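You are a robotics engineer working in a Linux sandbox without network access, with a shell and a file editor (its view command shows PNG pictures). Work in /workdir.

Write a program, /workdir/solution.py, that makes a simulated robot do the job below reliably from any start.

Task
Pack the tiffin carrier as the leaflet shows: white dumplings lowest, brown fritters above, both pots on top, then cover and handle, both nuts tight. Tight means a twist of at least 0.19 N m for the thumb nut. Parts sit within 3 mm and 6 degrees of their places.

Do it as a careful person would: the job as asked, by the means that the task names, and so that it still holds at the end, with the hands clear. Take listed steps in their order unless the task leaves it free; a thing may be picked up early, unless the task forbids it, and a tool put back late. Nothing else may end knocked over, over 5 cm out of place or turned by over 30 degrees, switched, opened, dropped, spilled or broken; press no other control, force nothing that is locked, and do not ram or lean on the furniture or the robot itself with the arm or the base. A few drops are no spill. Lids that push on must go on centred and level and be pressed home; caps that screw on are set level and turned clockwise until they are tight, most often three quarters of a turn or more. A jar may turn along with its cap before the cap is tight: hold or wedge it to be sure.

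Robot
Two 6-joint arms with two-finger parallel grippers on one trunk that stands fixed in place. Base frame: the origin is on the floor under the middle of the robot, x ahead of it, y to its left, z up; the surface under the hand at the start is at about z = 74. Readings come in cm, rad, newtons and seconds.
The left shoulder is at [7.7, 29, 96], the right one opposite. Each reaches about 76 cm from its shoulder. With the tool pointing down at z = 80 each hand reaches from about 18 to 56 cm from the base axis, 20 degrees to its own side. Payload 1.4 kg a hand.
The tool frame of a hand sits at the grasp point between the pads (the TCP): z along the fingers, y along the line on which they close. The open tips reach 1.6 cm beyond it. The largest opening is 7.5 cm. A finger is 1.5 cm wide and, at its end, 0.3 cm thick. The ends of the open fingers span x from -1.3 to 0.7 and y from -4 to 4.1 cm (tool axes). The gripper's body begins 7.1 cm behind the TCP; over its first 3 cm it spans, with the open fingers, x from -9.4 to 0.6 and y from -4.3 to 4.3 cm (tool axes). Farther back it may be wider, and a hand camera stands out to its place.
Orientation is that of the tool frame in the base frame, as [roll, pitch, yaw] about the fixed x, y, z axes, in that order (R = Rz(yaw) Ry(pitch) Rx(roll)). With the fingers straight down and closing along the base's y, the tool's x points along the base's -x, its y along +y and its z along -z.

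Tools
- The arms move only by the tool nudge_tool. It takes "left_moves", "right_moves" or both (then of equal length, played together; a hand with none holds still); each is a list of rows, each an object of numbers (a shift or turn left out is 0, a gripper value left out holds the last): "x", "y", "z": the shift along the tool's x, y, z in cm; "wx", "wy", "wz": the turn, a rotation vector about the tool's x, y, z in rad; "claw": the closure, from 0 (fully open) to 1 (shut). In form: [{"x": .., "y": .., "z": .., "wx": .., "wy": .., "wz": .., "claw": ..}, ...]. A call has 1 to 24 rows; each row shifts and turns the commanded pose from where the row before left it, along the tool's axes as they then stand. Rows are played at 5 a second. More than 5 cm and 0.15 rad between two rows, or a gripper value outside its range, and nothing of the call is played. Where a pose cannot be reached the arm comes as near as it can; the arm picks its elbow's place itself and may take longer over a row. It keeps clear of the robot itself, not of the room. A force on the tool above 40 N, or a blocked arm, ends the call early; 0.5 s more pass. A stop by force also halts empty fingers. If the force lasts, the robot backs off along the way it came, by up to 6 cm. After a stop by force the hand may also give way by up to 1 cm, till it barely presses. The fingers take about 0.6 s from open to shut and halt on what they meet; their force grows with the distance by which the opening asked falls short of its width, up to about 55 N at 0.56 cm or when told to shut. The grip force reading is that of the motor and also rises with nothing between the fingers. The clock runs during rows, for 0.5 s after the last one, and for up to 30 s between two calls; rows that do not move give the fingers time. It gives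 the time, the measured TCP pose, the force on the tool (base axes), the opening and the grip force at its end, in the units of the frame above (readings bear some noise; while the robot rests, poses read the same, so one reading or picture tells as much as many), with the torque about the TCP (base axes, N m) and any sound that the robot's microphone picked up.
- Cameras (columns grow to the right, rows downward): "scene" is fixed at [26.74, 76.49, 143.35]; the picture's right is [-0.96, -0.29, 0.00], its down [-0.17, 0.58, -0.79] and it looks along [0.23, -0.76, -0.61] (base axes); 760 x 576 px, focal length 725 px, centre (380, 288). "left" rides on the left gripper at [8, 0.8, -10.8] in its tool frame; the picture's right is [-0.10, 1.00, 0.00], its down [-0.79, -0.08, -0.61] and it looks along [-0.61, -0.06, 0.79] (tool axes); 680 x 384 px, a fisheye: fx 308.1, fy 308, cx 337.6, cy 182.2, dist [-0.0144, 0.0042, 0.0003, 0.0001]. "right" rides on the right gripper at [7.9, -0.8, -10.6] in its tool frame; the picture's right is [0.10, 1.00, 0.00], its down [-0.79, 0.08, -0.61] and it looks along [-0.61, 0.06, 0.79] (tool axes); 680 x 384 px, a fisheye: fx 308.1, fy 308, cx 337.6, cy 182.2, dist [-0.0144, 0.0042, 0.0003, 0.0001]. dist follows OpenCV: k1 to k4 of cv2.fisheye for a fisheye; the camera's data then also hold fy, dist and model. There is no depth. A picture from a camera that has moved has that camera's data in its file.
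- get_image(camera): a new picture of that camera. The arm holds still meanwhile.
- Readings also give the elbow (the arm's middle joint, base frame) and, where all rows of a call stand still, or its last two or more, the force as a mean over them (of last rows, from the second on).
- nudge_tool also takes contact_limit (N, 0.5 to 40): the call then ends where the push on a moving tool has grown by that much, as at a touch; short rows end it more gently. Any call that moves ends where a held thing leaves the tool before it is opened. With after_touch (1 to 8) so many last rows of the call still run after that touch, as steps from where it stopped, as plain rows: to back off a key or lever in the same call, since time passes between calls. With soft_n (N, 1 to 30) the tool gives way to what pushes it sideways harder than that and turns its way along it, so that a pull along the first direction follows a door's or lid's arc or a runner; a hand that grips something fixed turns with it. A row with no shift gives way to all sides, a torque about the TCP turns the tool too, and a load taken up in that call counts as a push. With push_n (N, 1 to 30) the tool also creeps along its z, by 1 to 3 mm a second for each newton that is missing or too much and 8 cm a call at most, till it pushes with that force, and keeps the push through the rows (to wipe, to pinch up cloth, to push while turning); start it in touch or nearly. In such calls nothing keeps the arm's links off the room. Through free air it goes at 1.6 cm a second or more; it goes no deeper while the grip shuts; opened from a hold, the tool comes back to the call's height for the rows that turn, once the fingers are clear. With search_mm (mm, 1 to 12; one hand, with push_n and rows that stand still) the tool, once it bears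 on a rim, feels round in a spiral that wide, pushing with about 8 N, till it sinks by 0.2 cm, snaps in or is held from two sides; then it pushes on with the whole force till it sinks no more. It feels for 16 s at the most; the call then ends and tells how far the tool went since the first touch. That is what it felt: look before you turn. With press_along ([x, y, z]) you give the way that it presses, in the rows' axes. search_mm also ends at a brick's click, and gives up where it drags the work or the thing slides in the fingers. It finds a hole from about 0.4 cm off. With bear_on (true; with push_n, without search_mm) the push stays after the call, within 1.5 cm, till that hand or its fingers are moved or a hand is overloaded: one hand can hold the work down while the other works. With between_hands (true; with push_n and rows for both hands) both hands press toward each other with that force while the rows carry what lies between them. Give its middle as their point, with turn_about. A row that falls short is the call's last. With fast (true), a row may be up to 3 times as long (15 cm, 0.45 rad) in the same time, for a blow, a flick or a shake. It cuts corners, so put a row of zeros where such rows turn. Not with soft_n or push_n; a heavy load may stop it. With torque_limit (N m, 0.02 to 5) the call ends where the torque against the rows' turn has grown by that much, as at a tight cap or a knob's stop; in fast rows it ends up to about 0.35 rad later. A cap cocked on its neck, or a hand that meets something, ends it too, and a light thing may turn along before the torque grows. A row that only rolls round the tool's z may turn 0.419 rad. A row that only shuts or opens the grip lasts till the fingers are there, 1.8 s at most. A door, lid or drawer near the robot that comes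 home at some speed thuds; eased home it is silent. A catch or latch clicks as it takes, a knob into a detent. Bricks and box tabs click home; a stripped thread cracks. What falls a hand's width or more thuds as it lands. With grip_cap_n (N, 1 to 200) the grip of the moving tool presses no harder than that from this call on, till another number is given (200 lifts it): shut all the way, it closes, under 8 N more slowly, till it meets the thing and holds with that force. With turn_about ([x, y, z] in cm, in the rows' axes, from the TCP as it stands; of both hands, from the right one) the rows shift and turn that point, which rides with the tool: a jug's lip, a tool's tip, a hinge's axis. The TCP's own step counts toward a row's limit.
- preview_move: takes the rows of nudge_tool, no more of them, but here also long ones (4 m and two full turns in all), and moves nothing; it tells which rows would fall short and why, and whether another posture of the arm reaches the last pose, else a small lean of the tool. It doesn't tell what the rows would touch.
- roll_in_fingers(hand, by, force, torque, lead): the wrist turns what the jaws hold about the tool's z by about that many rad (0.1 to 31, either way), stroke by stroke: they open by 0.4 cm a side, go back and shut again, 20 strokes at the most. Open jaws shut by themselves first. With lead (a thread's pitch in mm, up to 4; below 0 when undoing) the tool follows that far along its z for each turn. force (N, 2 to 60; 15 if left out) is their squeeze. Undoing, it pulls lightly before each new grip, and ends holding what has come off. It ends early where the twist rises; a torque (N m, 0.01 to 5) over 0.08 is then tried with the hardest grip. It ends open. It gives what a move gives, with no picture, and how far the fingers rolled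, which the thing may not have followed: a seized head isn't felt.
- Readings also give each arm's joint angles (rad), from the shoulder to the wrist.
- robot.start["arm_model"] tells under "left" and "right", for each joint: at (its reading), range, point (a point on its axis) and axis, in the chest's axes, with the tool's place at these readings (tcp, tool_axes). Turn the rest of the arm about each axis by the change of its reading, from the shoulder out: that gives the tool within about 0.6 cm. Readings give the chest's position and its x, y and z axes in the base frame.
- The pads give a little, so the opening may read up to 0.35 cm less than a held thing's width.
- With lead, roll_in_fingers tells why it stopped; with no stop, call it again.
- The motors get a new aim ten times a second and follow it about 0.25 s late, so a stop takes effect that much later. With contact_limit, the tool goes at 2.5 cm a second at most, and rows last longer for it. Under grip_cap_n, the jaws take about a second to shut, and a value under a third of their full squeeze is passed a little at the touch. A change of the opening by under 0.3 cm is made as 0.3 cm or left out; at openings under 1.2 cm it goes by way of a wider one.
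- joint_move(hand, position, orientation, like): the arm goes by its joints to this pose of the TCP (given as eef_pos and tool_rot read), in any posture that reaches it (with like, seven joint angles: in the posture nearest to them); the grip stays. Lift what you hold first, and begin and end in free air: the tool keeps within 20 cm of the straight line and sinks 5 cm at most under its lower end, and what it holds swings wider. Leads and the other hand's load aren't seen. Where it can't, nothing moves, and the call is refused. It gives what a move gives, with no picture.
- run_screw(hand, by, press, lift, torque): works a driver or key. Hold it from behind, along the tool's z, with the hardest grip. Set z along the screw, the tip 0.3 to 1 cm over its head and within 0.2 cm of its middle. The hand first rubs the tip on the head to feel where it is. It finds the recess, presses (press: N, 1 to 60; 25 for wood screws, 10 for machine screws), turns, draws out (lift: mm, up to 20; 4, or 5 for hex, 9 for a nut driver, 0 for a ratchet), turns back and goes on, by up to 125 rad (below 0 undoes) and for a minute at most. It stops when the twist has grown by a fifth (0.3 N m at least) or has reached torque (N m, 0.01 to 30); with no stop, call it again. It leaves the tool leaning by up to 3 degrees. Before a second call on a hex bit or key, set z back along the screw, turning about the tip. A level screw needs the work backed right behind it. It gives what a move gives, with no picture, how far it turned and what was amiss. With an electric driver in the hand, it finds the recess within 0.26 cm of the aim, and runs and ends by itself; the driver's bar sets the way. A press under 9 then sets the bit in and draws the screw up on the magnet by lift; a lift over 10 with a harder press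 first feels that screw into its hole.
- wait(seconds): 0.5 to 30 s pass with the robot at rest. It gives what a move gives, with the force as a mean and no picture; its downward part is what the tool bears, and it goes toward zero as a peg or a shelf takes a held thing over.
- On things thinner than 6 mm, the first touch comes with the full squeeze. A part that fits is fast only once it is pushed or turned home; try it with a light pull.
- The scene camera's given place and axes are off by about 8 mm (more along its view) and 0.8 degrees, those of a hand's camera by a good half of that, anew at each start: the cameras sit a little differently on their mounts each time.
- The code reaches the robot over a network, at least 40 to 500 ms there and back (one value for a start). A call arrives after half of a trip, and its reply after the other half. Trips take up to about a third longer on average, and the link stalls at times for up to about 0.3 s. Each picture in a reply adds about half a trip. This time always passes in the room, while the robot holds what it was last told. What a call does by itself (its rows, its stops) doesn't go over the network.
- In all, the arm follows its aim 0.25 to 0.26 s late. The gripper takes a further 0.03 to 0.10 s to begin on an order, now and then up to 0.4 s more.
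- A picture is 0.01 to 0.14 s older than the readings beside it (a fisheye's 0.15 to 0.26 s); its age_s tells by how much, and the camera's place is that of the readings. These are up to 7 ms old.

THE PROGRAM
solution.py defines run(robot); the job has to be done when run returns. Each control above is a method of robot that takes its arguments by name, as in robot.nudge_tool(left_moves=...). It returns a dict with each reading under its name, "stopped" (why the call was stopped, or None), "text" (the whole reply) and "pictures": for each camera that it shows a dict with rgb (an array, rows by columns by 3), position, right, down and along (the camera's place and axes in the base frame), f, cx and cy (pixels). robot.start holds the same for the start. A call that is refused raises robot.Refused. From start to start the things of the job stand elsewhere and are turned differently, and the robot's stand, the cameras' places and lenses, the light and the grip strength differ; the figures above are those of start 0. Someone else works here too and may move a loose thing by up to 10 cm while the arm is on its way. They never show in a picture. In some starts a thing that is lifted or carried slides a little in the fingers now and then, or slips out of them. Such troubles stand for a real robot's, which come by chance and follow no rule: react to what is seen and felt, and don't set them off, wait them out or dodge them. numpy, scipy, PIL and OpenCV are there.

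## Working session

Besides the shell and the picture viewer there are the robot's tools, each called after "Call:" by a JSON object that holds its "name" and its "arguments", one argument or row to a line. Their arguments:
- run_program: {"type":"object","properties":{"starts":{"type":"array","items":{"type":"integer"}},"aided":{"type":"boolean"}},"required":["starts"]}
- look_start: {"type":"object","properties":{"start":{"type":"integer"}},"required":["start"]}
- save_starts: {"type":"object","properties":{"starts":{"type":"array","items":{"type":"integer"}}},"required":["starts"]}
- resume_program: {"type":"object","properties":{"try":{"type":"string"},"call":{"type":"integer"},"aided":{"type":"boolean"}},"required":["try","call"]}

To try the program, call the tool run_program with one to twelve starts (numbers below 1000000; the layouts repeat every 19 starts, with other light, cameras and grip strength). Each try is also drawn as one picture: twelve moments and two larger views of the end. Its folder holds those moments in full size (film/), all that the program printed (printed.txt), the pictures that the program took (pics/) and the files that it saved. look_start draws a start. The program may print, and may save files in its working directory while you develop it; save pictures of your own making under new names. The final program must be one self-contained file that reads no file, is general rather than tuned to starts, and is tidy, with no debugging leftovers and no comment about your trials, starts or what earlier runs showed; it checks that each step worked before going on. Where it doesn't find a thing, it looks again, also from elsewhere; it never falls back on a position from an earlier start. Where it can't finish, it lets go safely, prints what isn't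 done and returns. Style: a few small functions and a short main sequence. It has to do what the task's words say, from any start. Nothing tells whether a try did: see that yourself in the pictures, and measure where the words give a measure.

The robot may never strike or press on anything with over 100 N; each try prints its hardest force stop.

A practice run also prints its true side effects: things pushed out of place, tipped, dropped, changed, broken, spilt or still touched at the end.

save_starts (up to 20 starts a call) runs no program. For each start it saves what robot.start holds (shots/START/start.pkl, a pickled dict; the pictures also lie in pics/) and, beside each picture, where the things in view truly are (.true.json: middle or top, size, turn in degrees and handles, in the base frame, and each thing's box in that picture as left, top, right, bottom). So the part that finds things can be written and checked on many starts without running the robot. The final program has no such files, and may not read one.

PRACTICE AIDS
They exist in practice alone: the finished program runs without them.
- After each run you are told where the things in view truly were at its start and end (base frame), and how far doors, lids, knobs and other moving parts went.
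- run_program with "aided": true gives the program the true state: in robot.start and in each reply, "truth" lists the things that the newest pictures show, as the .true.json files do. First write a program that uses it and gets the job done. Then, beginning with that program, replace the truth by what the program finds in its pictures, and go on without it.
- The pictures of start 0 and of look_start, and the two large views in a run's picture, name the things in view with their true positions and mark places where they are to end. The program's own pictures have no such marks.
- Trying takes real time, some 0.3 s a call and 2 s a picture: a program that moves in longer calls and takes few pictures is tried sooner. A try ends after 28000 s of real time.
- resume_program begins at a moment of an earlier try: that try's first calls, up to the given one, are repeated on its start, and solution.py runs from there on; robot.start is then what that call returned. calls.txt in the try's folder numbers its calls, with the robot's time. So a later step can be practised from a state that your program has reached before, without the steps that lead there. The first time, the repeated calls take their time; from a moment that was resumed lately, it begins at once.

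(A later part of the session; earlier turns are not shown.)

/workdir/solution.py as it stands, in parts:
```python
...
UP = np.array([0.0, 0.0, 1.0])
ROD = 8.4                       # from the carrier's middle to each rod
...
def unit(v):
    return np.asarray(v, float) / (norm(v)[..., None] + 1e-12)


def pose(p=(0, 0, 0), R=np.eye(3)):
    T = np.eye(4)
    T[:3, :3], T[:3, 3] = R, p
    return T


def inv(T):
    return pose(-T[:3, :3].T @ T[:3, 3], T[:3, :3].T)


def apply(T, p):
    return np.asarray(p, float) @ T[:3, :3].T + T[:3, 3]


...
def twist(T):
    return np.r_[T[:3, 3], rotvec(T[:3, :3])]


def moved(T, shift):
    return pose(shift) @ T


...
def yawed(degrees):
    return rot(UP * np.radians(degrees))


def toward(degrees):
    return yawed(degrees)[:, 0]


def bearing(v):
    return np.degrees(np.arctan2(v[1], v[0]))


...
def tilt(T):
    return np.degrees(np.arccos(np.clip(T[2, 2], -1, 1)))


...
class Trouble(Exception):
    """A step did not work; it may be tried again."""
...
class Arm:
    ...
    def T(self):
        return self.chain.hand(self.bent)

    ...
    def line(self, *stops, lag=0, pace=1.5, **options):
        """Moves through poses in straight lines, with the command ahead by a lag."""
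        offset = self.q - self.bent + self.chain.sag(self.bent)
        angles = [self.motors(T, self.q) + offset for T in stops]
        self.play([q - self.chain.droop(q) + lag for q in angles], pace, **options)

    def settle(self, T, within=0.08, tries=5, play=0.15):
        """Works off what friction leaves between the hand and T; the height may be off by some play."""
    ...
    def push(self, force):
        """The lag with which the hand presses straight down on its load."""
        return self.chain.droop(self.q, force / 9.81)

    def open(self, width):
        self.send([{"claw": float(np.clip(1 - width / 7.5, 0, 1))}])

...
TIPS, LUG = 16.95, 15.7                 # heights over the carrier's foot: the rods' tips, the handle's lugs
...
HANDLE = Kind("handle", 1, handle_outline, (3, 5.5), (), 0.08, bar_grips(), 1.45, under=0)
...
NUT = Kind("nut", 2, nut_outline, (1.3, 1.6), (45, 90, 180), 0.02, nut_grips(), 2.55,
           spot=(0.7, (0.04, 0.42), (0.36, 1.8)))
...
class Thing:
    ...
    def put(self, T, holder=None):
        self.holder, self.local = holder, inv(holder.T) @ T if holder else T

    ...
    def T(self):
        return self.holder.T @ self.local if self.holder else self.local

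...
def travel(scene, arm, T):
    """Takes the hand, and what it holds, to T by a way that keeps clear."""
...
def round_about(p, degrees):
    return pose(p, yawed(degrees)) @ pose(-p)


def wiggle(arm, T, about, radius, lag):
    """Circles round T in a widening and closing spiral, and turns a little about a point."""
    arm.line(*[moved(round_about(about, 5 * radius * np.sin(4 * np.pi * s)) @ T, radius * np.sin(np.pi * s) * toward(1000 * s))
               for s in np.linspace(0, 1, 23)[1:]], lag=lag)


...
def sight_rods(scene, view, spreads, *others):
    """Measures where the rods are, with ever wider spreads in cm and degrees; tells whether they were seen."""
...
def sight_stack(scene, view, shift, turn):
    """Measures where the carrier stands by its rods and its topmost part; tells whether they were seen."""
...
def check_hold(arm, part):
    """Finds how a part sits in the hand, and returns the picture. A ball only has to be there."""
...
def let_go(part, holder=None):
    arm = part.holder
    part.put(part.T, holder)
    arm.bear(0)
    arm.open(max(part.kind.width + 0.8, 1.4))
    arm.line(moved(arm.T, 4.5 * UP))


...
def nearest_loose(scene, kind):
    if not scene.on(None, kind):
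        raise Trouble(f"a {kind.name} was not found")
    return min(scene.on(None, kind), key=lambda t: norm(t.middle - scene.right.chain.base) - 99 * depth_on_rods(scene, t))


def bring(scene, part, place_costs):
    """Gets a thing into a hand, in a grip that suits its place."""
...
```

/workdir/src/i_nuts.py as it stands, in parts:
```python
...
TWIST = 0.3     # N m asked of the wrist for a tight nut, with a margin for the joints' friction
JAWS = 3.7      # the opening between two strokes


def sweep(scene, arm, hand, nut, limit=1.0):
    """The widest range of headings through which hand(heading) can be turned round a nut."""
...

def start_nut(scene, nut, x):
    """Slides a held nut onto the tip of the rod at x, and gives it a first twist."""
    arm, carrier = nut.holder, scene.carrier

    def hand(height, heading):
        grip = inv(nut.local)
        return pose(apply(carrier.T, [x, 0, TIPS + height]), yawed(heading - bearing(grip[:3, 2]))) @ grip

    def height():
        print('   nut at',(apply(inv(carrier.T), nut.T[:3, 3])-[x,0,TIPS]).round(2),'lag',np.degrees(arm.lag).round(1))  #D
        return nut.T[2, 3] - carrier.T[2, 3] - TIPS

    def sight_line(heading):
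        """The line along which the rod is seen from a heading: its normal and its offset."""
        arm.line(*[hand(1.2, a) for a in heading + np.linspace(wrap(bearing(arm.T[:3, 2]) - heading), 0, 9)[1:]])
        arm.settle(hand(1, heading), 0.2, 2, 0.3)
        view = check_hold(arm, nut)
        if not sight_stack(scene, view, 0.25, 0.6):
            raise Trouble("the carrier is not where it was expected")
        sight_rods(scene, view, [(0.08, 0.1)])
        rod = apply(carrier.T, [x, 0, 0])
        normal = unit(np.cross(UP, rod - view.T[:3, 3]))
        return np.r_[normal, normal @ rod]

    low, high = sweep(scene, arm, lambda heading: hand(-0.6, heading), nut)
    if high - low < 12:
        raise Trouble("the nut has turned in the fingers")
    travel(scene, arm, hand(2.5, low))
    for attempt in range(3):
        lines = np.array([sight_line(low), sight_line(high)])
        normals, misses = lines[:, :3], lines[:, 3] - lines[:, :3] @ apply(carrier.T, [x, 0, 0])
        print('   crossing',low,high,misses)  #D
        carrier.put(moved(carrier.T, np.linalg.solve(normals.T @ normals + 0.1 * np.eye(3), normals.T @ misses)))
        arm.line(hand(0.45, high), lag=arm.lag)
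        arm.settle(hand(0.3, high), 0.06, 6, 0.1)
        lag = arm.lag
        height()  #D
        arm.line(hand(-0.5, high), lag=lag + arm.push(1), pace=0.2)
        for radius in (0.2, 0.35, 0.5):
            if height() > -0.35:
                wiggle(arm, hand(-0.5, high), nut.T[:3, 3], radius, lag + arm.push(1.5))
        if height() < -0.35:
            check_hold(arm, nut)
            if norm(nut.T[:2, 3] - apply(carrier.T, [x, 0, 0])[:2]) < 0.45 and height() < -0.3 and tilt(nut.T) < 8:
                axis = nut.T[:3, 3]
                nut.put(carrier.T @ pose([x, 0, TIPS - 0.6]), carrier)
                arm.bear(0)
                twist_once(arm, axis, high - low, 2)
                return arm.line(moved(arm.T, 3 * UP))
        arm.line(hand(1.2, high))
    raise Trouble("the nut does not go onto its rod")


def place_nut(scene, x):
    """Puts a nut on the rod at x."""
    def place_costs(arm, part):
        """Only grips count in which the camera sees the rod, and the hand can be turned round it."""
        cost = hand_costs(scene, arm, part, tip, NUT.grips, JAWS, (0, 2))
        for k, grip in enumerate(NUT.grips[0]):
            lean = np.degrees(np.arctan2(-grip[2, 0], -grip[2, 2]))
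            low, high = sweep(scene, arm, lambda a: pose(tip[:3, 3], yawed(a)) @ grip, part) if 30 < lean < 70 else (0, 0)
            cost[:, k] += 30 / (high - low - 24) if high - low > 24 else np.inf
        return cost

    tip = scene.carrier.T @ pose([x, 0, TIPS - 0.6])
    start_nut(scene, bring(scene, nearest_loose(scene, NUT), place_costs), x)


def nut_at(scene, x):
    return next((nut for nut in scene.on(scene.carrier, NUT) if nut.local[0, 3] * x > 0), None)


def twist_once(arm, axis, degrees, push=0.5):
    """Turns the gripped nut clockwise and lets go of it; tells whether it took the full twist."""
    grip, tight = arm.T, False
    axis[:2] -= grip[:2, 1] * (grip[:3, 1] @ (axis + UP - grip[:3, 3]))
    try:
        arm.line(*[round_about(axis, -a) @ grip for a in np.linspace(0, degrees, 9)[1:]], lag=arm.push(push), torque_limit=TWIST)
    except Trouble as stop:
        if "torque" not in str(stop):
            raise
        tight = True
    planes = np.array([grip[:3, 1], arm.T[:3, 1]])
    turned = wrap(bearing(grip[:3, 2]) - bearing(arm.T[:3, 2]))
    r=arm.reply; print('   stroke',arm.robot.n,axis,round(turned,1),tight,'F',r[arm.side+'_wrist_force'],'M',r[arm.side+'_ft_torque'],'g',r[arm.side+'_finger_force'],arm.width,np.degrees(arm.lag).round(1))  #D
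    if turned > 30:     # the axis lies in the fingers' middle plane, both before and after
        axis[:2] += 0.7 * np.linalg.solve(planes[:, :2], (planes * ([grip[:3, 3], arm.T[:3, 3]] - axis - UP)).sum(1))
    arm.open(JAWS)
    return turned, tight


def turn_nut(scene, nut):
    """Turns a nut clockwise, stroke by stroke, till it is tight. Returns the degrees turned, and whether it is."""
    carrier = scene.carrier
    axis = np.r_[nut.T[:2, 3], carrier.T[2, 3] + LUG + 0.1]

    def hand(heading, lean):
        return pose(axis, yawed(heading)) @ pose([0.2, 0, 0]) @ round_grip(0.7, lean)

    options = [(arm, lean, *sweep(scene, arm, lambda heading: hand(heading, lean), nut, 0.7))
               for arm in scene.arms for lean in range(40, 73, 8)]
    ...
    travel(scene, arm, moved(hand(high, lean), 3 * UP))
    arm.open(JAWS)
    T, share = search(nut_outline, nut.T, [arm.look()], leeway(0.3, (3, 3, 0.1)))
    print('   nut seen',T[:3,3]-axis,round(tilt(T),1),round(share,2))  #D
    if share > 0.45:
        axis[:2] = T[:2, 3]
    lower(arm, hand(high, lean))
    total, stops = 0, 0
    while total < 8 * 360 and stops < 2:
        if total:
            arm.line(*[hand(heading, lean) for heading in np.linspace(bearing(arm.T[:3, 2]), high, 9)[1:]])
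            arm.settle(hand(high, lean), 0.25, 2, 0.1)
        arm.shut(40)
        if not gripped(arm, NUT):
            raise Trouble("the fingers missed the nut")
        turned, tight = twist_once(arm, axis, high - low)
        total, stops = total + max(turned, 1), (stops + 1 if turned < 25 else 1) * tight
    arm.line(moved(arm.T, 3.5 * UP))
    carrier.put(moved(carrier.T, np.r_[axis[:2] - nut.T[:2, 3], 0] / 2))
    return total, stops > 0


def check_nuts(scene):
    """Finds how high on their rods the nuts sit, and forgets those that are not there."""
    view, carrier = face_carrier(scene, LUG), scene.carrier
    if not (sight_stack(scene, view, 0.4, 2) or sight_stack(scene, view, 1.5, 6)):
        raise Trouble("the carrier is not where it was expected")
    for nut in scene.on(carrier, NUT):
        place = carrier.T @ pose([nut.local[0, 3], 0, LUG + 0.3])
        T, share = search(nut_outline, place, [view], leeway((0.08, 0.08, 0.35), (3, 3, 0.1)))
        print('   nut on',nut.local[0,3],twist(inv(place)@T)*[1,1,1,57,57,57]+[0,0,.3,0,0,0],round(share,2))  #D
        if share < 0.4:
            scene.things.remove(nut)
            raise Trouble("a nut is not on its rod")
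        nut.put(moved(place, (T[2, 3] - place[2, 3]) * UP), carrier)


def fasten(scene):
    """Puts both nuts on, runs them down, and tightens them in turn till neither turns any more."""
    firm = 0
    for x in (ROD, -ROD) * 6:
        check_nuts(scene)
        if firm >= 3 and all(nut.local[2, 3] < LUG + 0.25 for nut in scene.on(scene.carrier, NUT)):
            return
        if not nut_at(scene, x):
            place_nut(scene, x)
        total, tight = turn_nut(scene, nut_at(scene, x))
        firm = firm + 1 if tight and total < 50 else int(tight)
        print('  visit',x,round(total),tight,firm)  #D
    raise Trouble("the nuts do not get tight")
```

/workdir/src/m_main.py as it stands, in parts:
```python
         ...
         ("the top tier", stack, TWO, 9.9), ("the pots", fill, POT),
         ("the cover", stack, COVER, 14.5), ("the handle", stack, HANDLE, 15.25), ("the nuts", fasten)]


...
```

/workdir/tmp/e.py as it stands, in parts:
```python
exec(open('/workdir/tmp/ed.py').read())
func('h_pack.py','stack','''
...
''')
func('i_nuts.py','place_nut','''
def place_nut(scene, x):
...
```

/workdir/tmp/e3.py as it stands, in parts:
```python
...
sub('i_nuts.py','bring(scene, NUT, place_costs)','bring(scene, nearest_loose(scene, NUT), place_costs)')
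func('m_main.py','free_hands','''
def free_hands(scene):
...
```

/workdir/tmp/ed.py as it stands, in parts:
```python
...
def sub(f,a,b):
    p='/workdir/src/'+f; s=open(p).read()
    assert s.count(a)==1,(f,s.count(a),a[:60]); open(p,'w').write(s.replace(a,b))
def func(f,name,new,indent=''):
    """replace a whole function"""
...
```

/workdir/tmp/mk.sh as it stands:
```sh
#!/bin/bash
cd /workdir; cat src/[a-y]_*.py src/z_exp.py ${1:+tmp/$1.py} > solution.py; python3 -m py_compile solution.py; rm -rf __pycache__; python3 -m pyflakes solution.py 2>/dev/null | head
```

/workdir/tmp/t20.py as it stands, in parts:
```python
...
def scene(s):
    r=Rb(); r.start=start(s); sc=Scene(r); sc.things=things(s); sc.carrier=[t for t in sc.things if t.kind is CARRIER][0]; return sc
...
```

```bash
cd /workdir; ls runs/041_start0 runs/040_start0; grep -h "thumut\|thumb" runs/041_start0/out.txt runs/041_start0/printed.txt runs/040_start0/out.txt 2>/dev/null| cut -c1-260 | head -24; cat src/h_pack.py
```

```text
runs/040_start0:
calls.txt
film
film.png
out.txt
pics
printed.txt
solution.py
trace.txt
views.pkl

runs/041_start0:
calls.txt
film
film.png
out.txt
pics
printed.txt
s11.pkl
s12.pkl
solution.py
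trace.txt
views.pkl
snap 0 call 9 turn_nut left [64.02 -2.54 94.85] w 3.68 [('tiffin ca', [64.7, -10.8, 82.5], -89.0, 0), ('carrying ', [64.8, -10.8, 92.2], 91.0, 0), ('thumb nut', [64.8, -19.2, 90.9], -150.0, 0)]
snap 1 call 31 turn_nut left [64.   -2.4  91.57] w 3.65 [('tiffin ca', [64.7, -10.7, 82.5], -88.0, 0), ('carrying ', [64.8, -10.7, 92.2], 92.0, 0), ('thumb nut', [64.9, -19.1, 90.9], -149.0, 0)]
snap 2 call 54 turn_nut left [63.74 -2.3  91.66] w 3.71 [('tiffin ca', [64.7, -10.5, 82.5], -88.0, 0), ('carrying ', [64.8, -10.6, 92.2], 92.0, 0), ('thumb nut', [65.0, -18.9, 90.9], -148.0, 0)]
snap 3 call 77 turn_nut left [63.58 -2.12 91.73] w 3.68 [('tiffin ca', [64.6, -10.4, 82.5], -86.0, 0), ('carrying ', [64.7, -10.4, 92.2], 94.0, 0), ('thumb nut', [65.2, -18.7, 90.9], -147.0, 0)]
snap 4 call 99 turn_nut left [63.34 -1.92 91.54] w 3.65 [('tiffin ca', [64.6, -10.3, 82.5], -85.0, 0), ('carrying ', [64.7, -10.3, 92.2], 95.0, 0), ('thumb nut', [65.3, -18.6, 90.9], -146.0, 0)]
snap 5 call 120 turn_nut left [63.31 -1.86 91.79] w 3.68 [('tiffin ca', [64.6, -10.2, 82.5], -85.0, 0), ('carrying ', [64.7, -10.2, 92.2], 95.0, 0), ('thumb nut', [65.3, -18.5, 90.9], -145.0, 0)]
snap 6 call 143 turn_nut left [63.19 -1.74 91.87] w 3.65 [('tiffin ca', [64.6, -10.0, 82.5], -84.0, 0), ('carrying ', [64.7, -10.1, 92.2], 96.0, 0), ('thumb nut', [65.4, -18.4, 90.9], -145.0, 0)]
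snap 10 call 209 main right [ 65.02 -18.32  91.59] w 2.59 [('tiffin ca', [64.5, -10.0, 82.5], -83.0, 0), ('carrying ', [64.6, -10.1, 92.2], 97.0, 0), ('thumb nut', [65.5, -18.4, 90.7], -68.0, 0)]
snap 11 call 220 main right [ 64.97 -18.13  91.59] w 2.56 [('tiffin ca', [64.5, -10.0, 82.5], -83.0, 0), ('carrying ', [64.6, -10.1, 92.2], 97.0, 0), ('thumb nut', [65.5, -18.4, 90.7], -75.0, 0)]


# ---------------------------------------------------------------- tiers, cover and handle

ENDS = np.array([(ROD, 0, 0), (-ROD, 0, 0)])


def thread(scene, part, seat):
    """Slides a held part's lugs down the rods, till it sits at a height over the carrier's foot."""
    arm, carrier = part.holder, scene.carrier
    top = TIPS - part.kind.under

    def hand(height):
        options = [carrier.T @ pose(height * UP) @ turn @ inv(part.local) for turn in TURNS[::36]]
        return min(options, key=lambda T: norm(rotvec(T[:3, :3].T @ posture[:3, :3])))

    def height():
        print('   holes',(apply(inv(carrier.T) @ part.T, [[ROD, 0, 0], [-ROD, 0, 0]]) - [0,0,top]).round(2).tolist(),'lag',np.degrees(arm.lag).round(1))  #D
        return apply(inv(carrier.T) @ part.T, ENDS)[:, 2].max()

    def coax(below, lag=0):
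        for radius in (0.2, 0.4):
            if height() <= below:
                return True
            wiggle(arm, hand(max(height() - 0.4, seat)), carrier.T[:3, 3], radius, lag + arm.push(1))
        return height() <= below

    for attempt in range(4):
        cost, turn = holding(scene, part, carrier.T @ pose(seat * UP), (0, top + 1 - seat))
        if np.isinf(cost):
            raise Trouble(f"the {part.kind.name} has turned in the fingers")
        posture = carrier.T @ turn @ inv(part.local)
        if attempt % 2 == 0:
            travel(scene, arm, lookout(scene, part, hand(TIPS + 1.5)))
            if not sight_rods(scene, check_hold(arm, part), [(0.2, 0.4), (0.5, 0.8)], part):
                raise Trouble("the carrier is not where it was expected")
            travel(scene, arm, hand(TIPS + 1.5))
        arm.line(hand(top + 1.3))
        arm.settle(hand(top + 0.9), 0.15, 3, 0.3)
        sight_rods(scene, check_hold(arm, part), [(0.25, 0.5) if attempt % 2 else (0.1, 0.25)], part)
        arm.line(hand(top + 0.5), lag=arm.lag)
        arm.settle(hand(top + 0.3), 0.06, 6, 0.1)
        lag = arm.lag
        height()  #D
        arm.line(hand(top - 0.4), lag=lag + arm.push(0.3), pace=0.2)
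        if coax(top - 0.65, lag):
            break
        arm.line(hand(top + 2), hand(TIPS + 1.5))
    else:
        raise Trouble(f"the {part.kind.name} does not go onto the rods")
    for goal in np.linspace(top - 1, seat, int((top - seat) / 3) + 2)[1:]:
        arm.line(hand(goal), lag=arm.push(1), pace=0.8)
        coax(goal + 0.6)
    let_go(part)


def lookout(scene, part, hand):
    """A pose beside a hand's place from which its camera sees both rods past the part that it holds."""
    arm, carrier, options = part.holder, scene.carrier, []
    ahead, middle = arm.heading(carrier.T[:3, 3]), apply(hand @ part.local, 2 * UP)
    for away, way, yaw, pitch in product((6, 10, 14, 18), range(90, 271, 30), (0, -25, 25), (0, 20)):
        R = yawed(yaw) @ rot(np.radians(pitch) * unit(np.cross(UP, (hand @ arm.chain.camera)[:3, 2])))
        T = pose(middle + away * toward(ahead + way) + pitch / 6 * UP, R) @ moved(hand, -middle)
        camera = inv(carrier.T) @ T @ arm.chain.camera
        o = bare_rods(scene, camera[:3, 3], [Thing(part.kind, T @ part.local)])[:, :3]
        o = o[in_picture(apply(inv(camera), o))]
        shown = min((o[:, 0] > 0).sum(), (o[:, 0] < 0).sum(), 18) + 0.05 * len(o)
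        options.append((shown - 6 * strain(arm, T) - away / 3 - abs(yaw) / 12 - pitch / 6, T))
        options[-1]+=((away,way,yaw,pitch,(o[:, 0] > 0).sum(), (o[:, 0] < 0).sum()),)  #D
    print('   lookout',*max(options, key=lambda option: option[0])[2])  #D
    return max(options, key=lambda option: option[0])[1]


def in_picture(p):
    """Whether points, given in a hand camera's axes, lie well inside its picture and clear of the fingers."""
    angles = np.arccos(unit(p)[..., 2:]) * unit(p[..., :2])
    fingers = abs(angles[..., 0]) < np.minimum(0.2 + 1.2 * angles[..., 1], 0.55)
    return (norm(angles) < 0.98) & (abs(angles[..., 1]) < 0.56) & ~fingers


def seated(scene, kind, seat):
    """Looks for a part of a kind between the rods. If it sits on them at a height, it is noted as packed."""
    view, carrier = face_carrier(scene, seat + kind.under), scene.carrier
    if not sight_rods(scene, view, [(0.3, 0.5), (1.5, 4)], Thing(kind, carrier.T @ pose(seat * UP))):
        raise Trouble("the carrier is not where it was expected")
    place = carrier.T @ pose(seat * UP)
    fits = [search(kind.outline, moved(place, rise * UP), [view], leeway((0.2, 0.2, 0.3), (2, 2, 1)), tries=4)
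            for rise in np.arange(0, TIPS - kind.under + 0.7 - seat, 0.8)]
    T, share = max(fits, key=lambda f: f[1] * (f[0][2, 3] > place[2, 3] - 0.35))
    if kind.radius == 7:
        T, share = by_lugs(kind.outline, T, [view], 30)
    print('   seated?',kind.name,twist(inv(place)@T)*[1,1,1,57,57,57],round(share,2))  #D
    if share > 0.55 and T[2, 3] > place[2, 3] - 0.35:
        part = Thing(kind, T)
        if not scene.missing(kind):
            scene.things.remove(min(scene.on(None, kind)[::-1], key=lambda t: norm(t.middle - part.middle) > 8))
        scene.things.append(part)
        if norm(apply(T, ENDS) - apply(place, ENDS)).max() > 0.6 or tilt(T) > 3 or T[2, 3] > place[2, 3] + 0.3:
            return False
        part.put(place, carrier)
    sight_stack(scene, view, 0.3, 1.5)
    return abs(scene.stack()[-1].T[2, 3] - place[2, 3]) < 0.1


def stack(scene, kind, seat):
    """Puts a tier, the cover or the handle onto the rods."""
    def place_costs(arm, part):
        """Only grips count in which the camera sees a lug and the rod under it, or the handle's near foot."""
        way = TIPS - kind.under + 1 - seat
        cost = hand_costs(scene, arm, part, scene.carrier.T @ pose(seat * UP), kind.grips, kind.width + 1.2,
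                          (0, way / 2, way))
        spots = [(6.8, 0, 0.4)] if kind is HANDLE else [(ROD, 0, kind.under + z) for z in (0.5, -2.5)]
        cameras = np.linalg.inv(kind.grips @ arm.chain.camera)
        seen = np.array([[(cameras @ turn @ [*spot, 1])[..., :3] for spot in spots] for turn in TURNS[::36]])
        shown = in_picture(seen) & ((unit(seen)[..., 1] < -0.3) | (kind is not HANDLE))
        return np.where(shown.all(1).any(0) & (kind.grips[..., 2, 2] < -0.7), cost, np.inf)

    if not seated(scene, kind, seat):
        thread(scene, bring(scene, nearest_loose(scene, kind), place_costs), seat)
        if not seated(scene, kind, seat):
            raise Trouble(f"the {kind.name} does not sit right")


# ---------------------------------------------------------------- dumplings, fritters and pots

DROPS = (0.05, 0.4, 0.8, 1.2)   # how high over its well a thing may be let go, where the fingers lack room


def nest(scene, part, well):
    """Sets a held ball or pot into a well of the topmost tier."""
    arm, kind, tier = part.holder, part.kind, scene.stack()[-1]
    cost, turn, drop = min(((*holding(scene, part, tier.T @ pose(well + drop * UP), (0, 3, 6)), drop) for drop in DROPS),
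                           key=lambda option: option[0] + 3 * option[2])
    print('   nest',round(cost,1),drop)  #D
    if np.isinf(cost):
        raise Trouble(f"the {kind.name} cannot be set into its well in this grip")

    def hand(height):
        return pose(apply(tier.T, well + height * UP), scene.carrier.T[:3, :3]) @ turn @ inv(part.local)

    travel(scene, arm, hand(6))
    refit(tier, [check_hold(arm, part)], TIER_SPREAD, 0.35)
    lower(arm, hand(drop), 0.07)
    print('   lowered',apply(inv(tier.T),part.T[:3,3])-well,np.degrees(arm.lag).round(1))  #D
    if kind is POT and part.T[2, 3] - apply(tier.T, well)[2] > drop + 0.25:
        wiggle(arm, hand(drop), part.middle, 0.25, arm.push(0.5))
    let_go(part, tier)


def look_in(scene, tier, kind):
    """Finds how the things lie in a tier: all of a kind that are not known to lie elsewhere."""
    tier.put(scene.carrier.T @ pose(tier.local[2, 3] * UP), scene.carrier)
    outside = [t for t in scene.on(None, kind) if norm((t.middle - tier.middle)[:2]) > tier.kind.radius]
    wells, views, found = list(WELLS[tier.kind]), [], []
    floor = [np.array([x, y, wells[0][2]]) for x, y in product(np.arange(-5, 5.1, 1), repeat=2) if np.hypot(x, y) < 5.5]
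    for places in wells, wells + floor:
        if len(found) < kind.count - len(outside):
            views.append(gaze(scene, tier, *views))
            seen = Thing(tier.kind, tier.T)
            refit(seen, views[-1:], TIER_SPREAD)
            views[-1].T = tier.T @ inv(seen.T) @ views[-1].T
            found = contents(tier, kind, views, places)[:kind.count - len(outside)]
    for thing in found:
        thing.put(thing.T, tier)
    scene.things = [t for t in scene.things if t.kind is not kind] + outside + found


def misfit(part, well):
    """How far a thing in a tier is from sitting in a well, as a share of what is allowed."""
    return max(norm((part.local[:3, 3] - well)[:2]) / 0.3, tilt(part.local) / 6)


def well_costs(scene, arm, part, well):
    """The cost of each grip for setting a part into a well; better it is steep enough for the camera to see the tier."""
    kind, tier = part.kind, scene.stack()[-1]
    costs = [3 * drop + hand_costs(scene, arm, part, tier.T @ pose(well + drop * UP), kind.grips, kind.width + 0.7, (0, 3, 6))
             for drop in DROPS]
    return np.min(costs, 0) + 4 * (kind.grips[..., 2, 2] > -0.6)


def hardest_first(scene, tier, kind):
    """A tier's wells, sorted by how hard they are to get at when the others are full."""
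    full, things = [Thing(kind, tier.T @ pose(well)) for well in WELLS[tier.kind]], scene.things
    scene.things = [t for t in things if t.kind is not kind] + full
    costs = [min(well_costs(scene, arm, part, well).min() for arm in scene.arms) for part, well in zip(full, WELLS[tier.kind])]
    print('   wells',np.array(costs))  #D
    scene.things = things
    return WELLS[tier.kind][np.argsort(costs)[::-1]]


def fill(scene, kind):
    """Fills the wells of the topmost tier, and sets right what is off their middles if the fingers get at it."""
    def allowed(part, k):
        handy = any(np.isfinite(hand_costs(scene, arm, part, part.T, kind.grips, gape(part))).any() for arm in scene.arms)
        return 0.75 + 0.12 * corrections[k] ** 2 if handy else 2.2

    tier, corrections = scene.stack()[-1], Counter()
    wells = hardest_first(scene, tier, kind)
    for _ in range(5 * len(wells)):
        look_in(scene, tier, kind)
        inside = scene.on(tier, kind)
        done = {k: part for part, k in product(inside, range(len(wells)))
                if misfit(part, wells[k]) < 2.2 and misfit(part, wells[k]) < allowed(part, k)}
        print('  fill',[round(min(misfit(t,w) for w in wells),2) for t in inside],len(done))  #D
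        todo = [k for k in range(len(wells)) if k not in done]
        if not todo:
            return
        strays = [(part, k) for part in inside if part not in done.values() for k in todo]
        if strays:
            part, k = min(strays, key=lambda stray: norm(stray[0].local[:3, 3] - wells[stray[1]]))
            corrections[k] += 1
        else:
            part, k = nearest_loose(scene, kind), todo[0]
        nest(scene, bring(scene, part, lambda arm, part: well_costs(scene, arm, part, wells[k])), wells[k])
    raise Trouble(f"a {kind.name} does not stay in its well")
```

```bash
cd /workdir; cp -r src old/src046; cat tmp/ed.py; cat > tmp/p1.py <<'E'
exec(open('/workdir/tmp/ed.py').read())
f='i_nuts.py'
func(f,'start_nut','''def start_nut(scene, nut, x):
    """Slides a held nut onto the tip of the rod at x, and gives it a first twist."""
    arm, carrier = nut.holder, scene.carrier

    def hand(height, heading, aside=0):
        grip = inv(nut.local)
        return pose(apply(carrier.T, [x, 0, TIPS + height]) + aside, yawed(heading - bearing(grip[:3, 2]))) @ grip

    def offset():
        print('   nut at',(nut.T[:3, 3] - apply(carrier.T, [x, 0, TIPS])).round(2),'lag',np.degrees(arm.lag).round(1))  #D
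        return nut.T[:3, 3] - apply(carrier.T, [x, 0, TIPS])

    def sight():
        """Measures nut and rod in one picture; returns the line of sight, along which this is least exact."""
        view = check_hold(arm, nut)
        if not sight_stack(scene, view, 0.25, 0.6) | sight_rods(scene, view, [(0.08, 0.1)]):
            raise Trouble("the carrier is not where it was expected")
        return unit(nut.T[:3, 3] - view.T[:3, 3])

    def dab(aside, radius=0):
        """Presses the nut down lightly; returns the height over the rod's tip at which it stays."""
        arm.line(hand(0.6, high, aside))
        arm.settle(hand(0.4, high, aside), 0.06, 6, 0.1)
        lag = arm.lag + arm.push(0.5)
        arm.line(hand(-0.6, high, aside), lag=lag, pace=0.2)
        if radius and offset()[2] > -0.3:
            wiggle(arm, hand(-0.5, high, aside), nut.T[:3, 3], radius, lag)
        return offset()[2]

    low, high = sweep(scene, arm, lambda heading: hand(-0.6, heading), nut)
    if high - low < 12:
        raise Trouble("the nut has turned in the fingers")
    travel(scene, arm, hand(2.5, high))
    for attempt in range(3):
        arm.line(hand(1.4, high))
        arm.settle(hand(1, high), 0.2, 2, 0.3)
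        ray = sight()
        height = dab(0.45 * unit(np.cross(UP, ray))) - 0.05     # a touch beside the hole tells the rest
        print('   ray',ray,low,high)  #D
        nut.put(moved(nut.T, -height * (ray * ray[2] + 0.03 * UP) / (ray[2] ** 2 + 0.03)), arm)
        if any(dab(0.15 * k * toward(bearing(ray)), 0.2) < -0.3 for k in sorted(range(-3, 4), key=abs)):
            grip, axis = arm.T, nut.T[:3, 3]
            twist_once(arm, axis, high - low, 2)
            if abs(unit(np.cross(UP, sight())) @ offset()) < 0.35 and tilt(nut.T) < 8:
                return let_go(nut, carrier)
            arm.line(*[round_about(axis, -a) @ grip for a in np.linspace(high - low, 0, 9)])
    raise Trouble("the nut does not go onto its rod")
''')
sub(f,'''    """Puts a nut on the rod at x."""''','''    """Puts a nut on the rod at x, unless one is seen there."""''')
sub(f,'''    tip = scene.carrier.T @ pose([x, 0, TIPS - 0.6])
    start_nut(scene, bring(scene, nearest_loose(scene, NUT), place_costs), x)
''','''    check_nuts(scene)
    if not nut_at(scene, x):
        tip = scene.carrier.T @ pose([x, 0, TIPS - 0.6])
        start_nut(scene, bring(scene, nearest_loose(scene, NUT), place_costs), x)
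        check_nuts(scene)
''')
sub(f,'"""Turns the gripped nut clockwise and lets go of it; tells whether it took the full twist."""','"""Turns the gripped nut clockwise. Returns the degrees turned, and whether it took the full twist."""')
sub(f,'''    arm.open(JAWS)
    return turned, tight''','''    return turned, tight''')
sub(f,'''def turn_nut(scene, nut):
    """Turns a nut clockwise, stroke by stroke, till it is tight. Returns the degrees turned, and whether it is."""''','''def turn_nut(scene, nut, most):
    """Turns a nut stroke by stroke till it is tight, by some degrees at most. Returns those turned, and whether it is."""''')
sub(f,'while total < 8 * 360 and stops < 2:','while total < most and stops < 2:')
sub(f,'''        turned, tight = twist_once(arm, axis, high - low)
''','''        turned, tight = twist_once(arm, axis, high - low)
        arm.open(JAWS)
''')
sub(f,'''        place = carrier.T @ pose([nut.local[0, 3], 0, LUG + 0.3])''','''        place = carrier.T @ pose([np.sign(nut.local[0, 3]) * ROD, 0, LUG + 0.3])''')
func(f,'fasten','''def fasten(scene):
    """Runs both nuts down, and tightens them in turn till neither turns any more."""
    def gap(x):
        return nut_at(scene, x).local[2, 3] - LUG

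    firm = 0
    for x in (ROD, -ROD) * 6:
        place_nut(scene, next((end for end in (x, -x) if not nut_at(scene, end)), x))
        if not (nut_at(scene, x) and nut_at(scene, -x)):
            continue
        if firm >= 3 and max(gap(x), gap(-x)) < 0.25:
            return
        way = gap(x) + (0.3 if gap(-x) < 0.3 else -0.17)    # screwed home alone, a nut would tip the handle up
        total, tight = turn_nut(scene, nut_at(scene, x), 360 * way / PITCH)
        firm = firm + 1 if tight and total < 50 else int(tight)
        print('  visit',x,round(total),tight,firm)  #D
    raise Trouble("the nuts do not get tight")
''')
sub(f,'JAWS = 3.7      # the opening between two strokes','JAWS = 3.7      # the opening between two strokes\nPITCH = 0.1')
sub('m_main.py','''("the handle", stack, HANDLE, 15.25), ("the nuts", fasten)]''','''("the handle", stack, HANDLE, 15.25),
         ("the first nut", place_nut, ROD), ("the second nut", place_nut, -ROD), ("tightening the nuts", fasten)]''')
E
python3 tmp/p1.py; bash tmp/mk.sh x22; grep -n "def sight" -A6 solution.py | tail -8; sed -n '/^def take_stock/,$p' src/f_find.py
```

```text
import sys
def sub(f,a,b):
    p='/workdir/src/'+f; s=open(p).read()
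    assert s.count(a)==1,(f,s.count(a),a[:60]); open(p,'w').write(s.replace(a,b))
def func(f,name,new,indent=''):
    """replace a whole function"""
    p='/workdir/src/'+f; L=open(p).read().split('\n')
    i=[k for k,l in enumerate(L) if l.startswith(indent+'def '+name+'(')]; assert len(i)==1,(f,name,i); i=i[0]; j=i+1
    while j<len(L) and (not L[j].strip() or L[j].startswith(indent+' ')): j+=1
    while not L[j-1].strip(): j-=1
    if not new.strip():
        while j<len(L) and not L[j].strip(): j+=1
        L[i:j]=[]
    else: L[i:j]=new.strip('\n').split('\n')
    open(p,'w').write('\n'.join(L))
--
1838:    def sight():
1839-        """Measures nut and rod in one picture; returns the line of sight, along which this is least exact."""
1840-        view = check_hold(arm, nut)
1841-        if not sight_stack(scene, view, 0.25, 0.6) | sight_rods(scene, view, [(0.08, 0.1)]):
1842-            raise Trouble("the carrier is not where it was expected")
1843-        return unit(nut.T[:3, 3] - view.T[:3, 3])
1844-
def take_stock(scene, views):
    """Finds all things that are not yet packed."""
    scene.things = [t for t in scene.things if t.holder or t is scene.carrier]
    seen = []
    for kinds in (FOUR, TWO), (COVER,), (HANDLE,), (DUMPLING,), (FRITTER,), (POT,), (NUT,):
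        wanted = sum(scene.missing(kind) for kind in kinds)
        if wanted:
            seen += sightings(views, kinds[0], wanted + 2)
    for _, new in sorted(seen, key=lambda found: -found[0]):
        rivals = [t for t in scene.things if t.kind.lugged == new.kind.lugged]
        if scene.missing(new.kind) and all(norm(t.middle - new.middle) > 1.4 * min(t.kind.radius, new.kind.radius)
                                           for t in rivals):
            scene.things.append(new)


def vacancy(tier, well, views):
    """How clearly the far side of a well shows, which a thing in it would hide."""
    def clarity(r, z):
        def arc(eye):
            away = bearing(well - eye)
            return past(ring(r, z, well[:2], 20, (away - 40, away + 40)), eye, 6.9, 0, 4.6, True)
        return support(arc, fit(arc, tier.T, views, leeway((0.08, 0.08, 0.05), 0.01), (3, 2))[0], views)
    return (clarity(RINGS[tier.kind] - 0.25, well[2]) + clarity(RINGS[tier.kind], 1)) / 2


def contents(tier, kind, views, places):
    """The things of a kind that lie in a tier near some places, the clearest first."""
    def outline(eye):
        o = kind.outline(eye)
        return o[in_sight(o[:, :3] + place, eye + place, 7, 0, 4.7, True) & (o[:, 2] > 1.2 * kind.soft)]

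    wells, found, kept = WELLS[tier.kind], [], []
    vacancies = np.array([vacancy(tier, well, views) for well in wells])
    for place in places:
        spread = leeway((0.3, 0.3, 0.01), 0.1) if kind.soft else leeway((0.4, 0.4, 0.1), (5, 5, 0.1))
        T = search(outline, tier.T @ pose(place), views, spread, 0.6, 4, (6, 4, 3, 2, 2))[0]
        place = apply(inv(tier.T), T[:3, 3])
        doubt = max(vacancies[norm(wells - place) < 1.9], default=0.45)
        if norm(place[:2]) < 7.1 - kind.radius:
            found.append((support(outline, T, views) - max(doubt, 0.25), Thing(kind, T)))
    for merit, thing in sorted(found, key=lambda f: -f[0]):
        if merit > 0.15 and all(norm(thing.middle - other.middle) > 1.8 * kind.radius for other in kept):
            print('   inside',apply(inv(tier.T),thing.T[:3,3]),round(tilt(inv(tier.T)@thing.T),1),round(merit,2),vacancies)  #D
            kept.append(thing)
    return kept


def find_carrier(scene, views):
    """Finds the carrier again by the topmost part on it."""
    carrier, top = scene.carrier, scene.stack()[-1]
    seen = [thing.T for _, thing in sightings(views, top.kind, 4, top.T[2, 3])]
    T = min((T for T in seen if abs(T[2, 3] - top.T[2, 3]) < 0.8), key=lambda T: norm(T[:3, 3] - top.T[:3, 3]), default=None)
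    if T is not None and norm(T[:3, 3] - top.T[:3, 3]) < 12.5:
        turn = wrap(bearing(T[:3, 0]) - bearing(carrier.T[:3, 0]), 180)
        carrier.put(pose([*T[:2, 3], TABLE], yawed(turn) @ carrier.T[:3, :3]))
```

Call:
{"name": "resume_program", "arguments": {
  "try": "045_start7",
  "call": 1059,
  "aided": true
}}

```text
start 7: the program ran to its end; ended at 2822 s after 611 calls; force stops 0; side effects: none; picture: runs/047_start7/film.png
truly, at the start (base frame, cm): tiffin carrier middle [52.0, -12.8, 82.5], turned -92.0 degrees; four-well tier middle [55.5, 33.7, 77.5], turned -76.0 degrees; rice dumpling middle [38.0, 0.5, 76.4], turned -122.0 degrees; rice dumpling middle [38.6, -4.9, 76.4], turned -90.0 degrees; rice dumpling middle [38.6, -11.3, 76.4], turned -90.0 degrees; rice dumpling middle [38.6, -17.7, 76.4], turned -90.0 degrees; four-well tier middle [36.9, 25.2, 77.5], turned -89.0 degrees; unniyappam fritter middle [32.3, 1.5, 76.4], turned -90.0 degrees; unniyappam fritter middle [32.2, -4.9, 76.4], turned -90.0 degrees; unniyappam fritter middle [32.2, -11.3, 76.4], turned -90.0 degrees; unniyappam fritter middle [29.5, -17.9, 76.4], turned -127.0 degrees; two-well tier middle [59.2, -49.2, 77.5], turned 14.0 degrees; chutney pot middle [58.7, 15.3, 77.0], turned 141.0 degrees; chutney pot middle [50.9, 17.6, 77.0], turned -174.0 degrees; carrier cover middle [34.4, -43.5, 76.4], turned 2.0 degrees; carrying handle middle [49.3, -31.6, 78.0], turned 2.0 degrees
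truly, at the end (base frame, cm): tiffin carrier middle [51.7, -12.8, 82.5], turned -90.0 degrees; four-well tier middle [51.8, -12.8, 81.7], turned -90.0 degrees; four-well tier middle [51.7, -12.9, 77.1], turned -90.0 degrees; two-well tier middle [51.6, -12.9, 86.3], turned 90.0 degrees; carrier cover middle [51.6, -12.8, 89.8], turned 90.0 degrees; carrying handle middle [51.7, -12.9, 92.2], turned 90.0 degrees; thumb nut middle [51.7, -4.4, 90.7], turned 39.0 degrees; thumb nut middle [51.7, -21.2, 90.7], turned -87.0 degrees; handle board middle [44.7, -42.9, 74.6], turned -88.0 degrees; tier board middle [45.1, 21.3, 74.6], turned -89.0 degrees
0 troubles; The carrier is packed.
```

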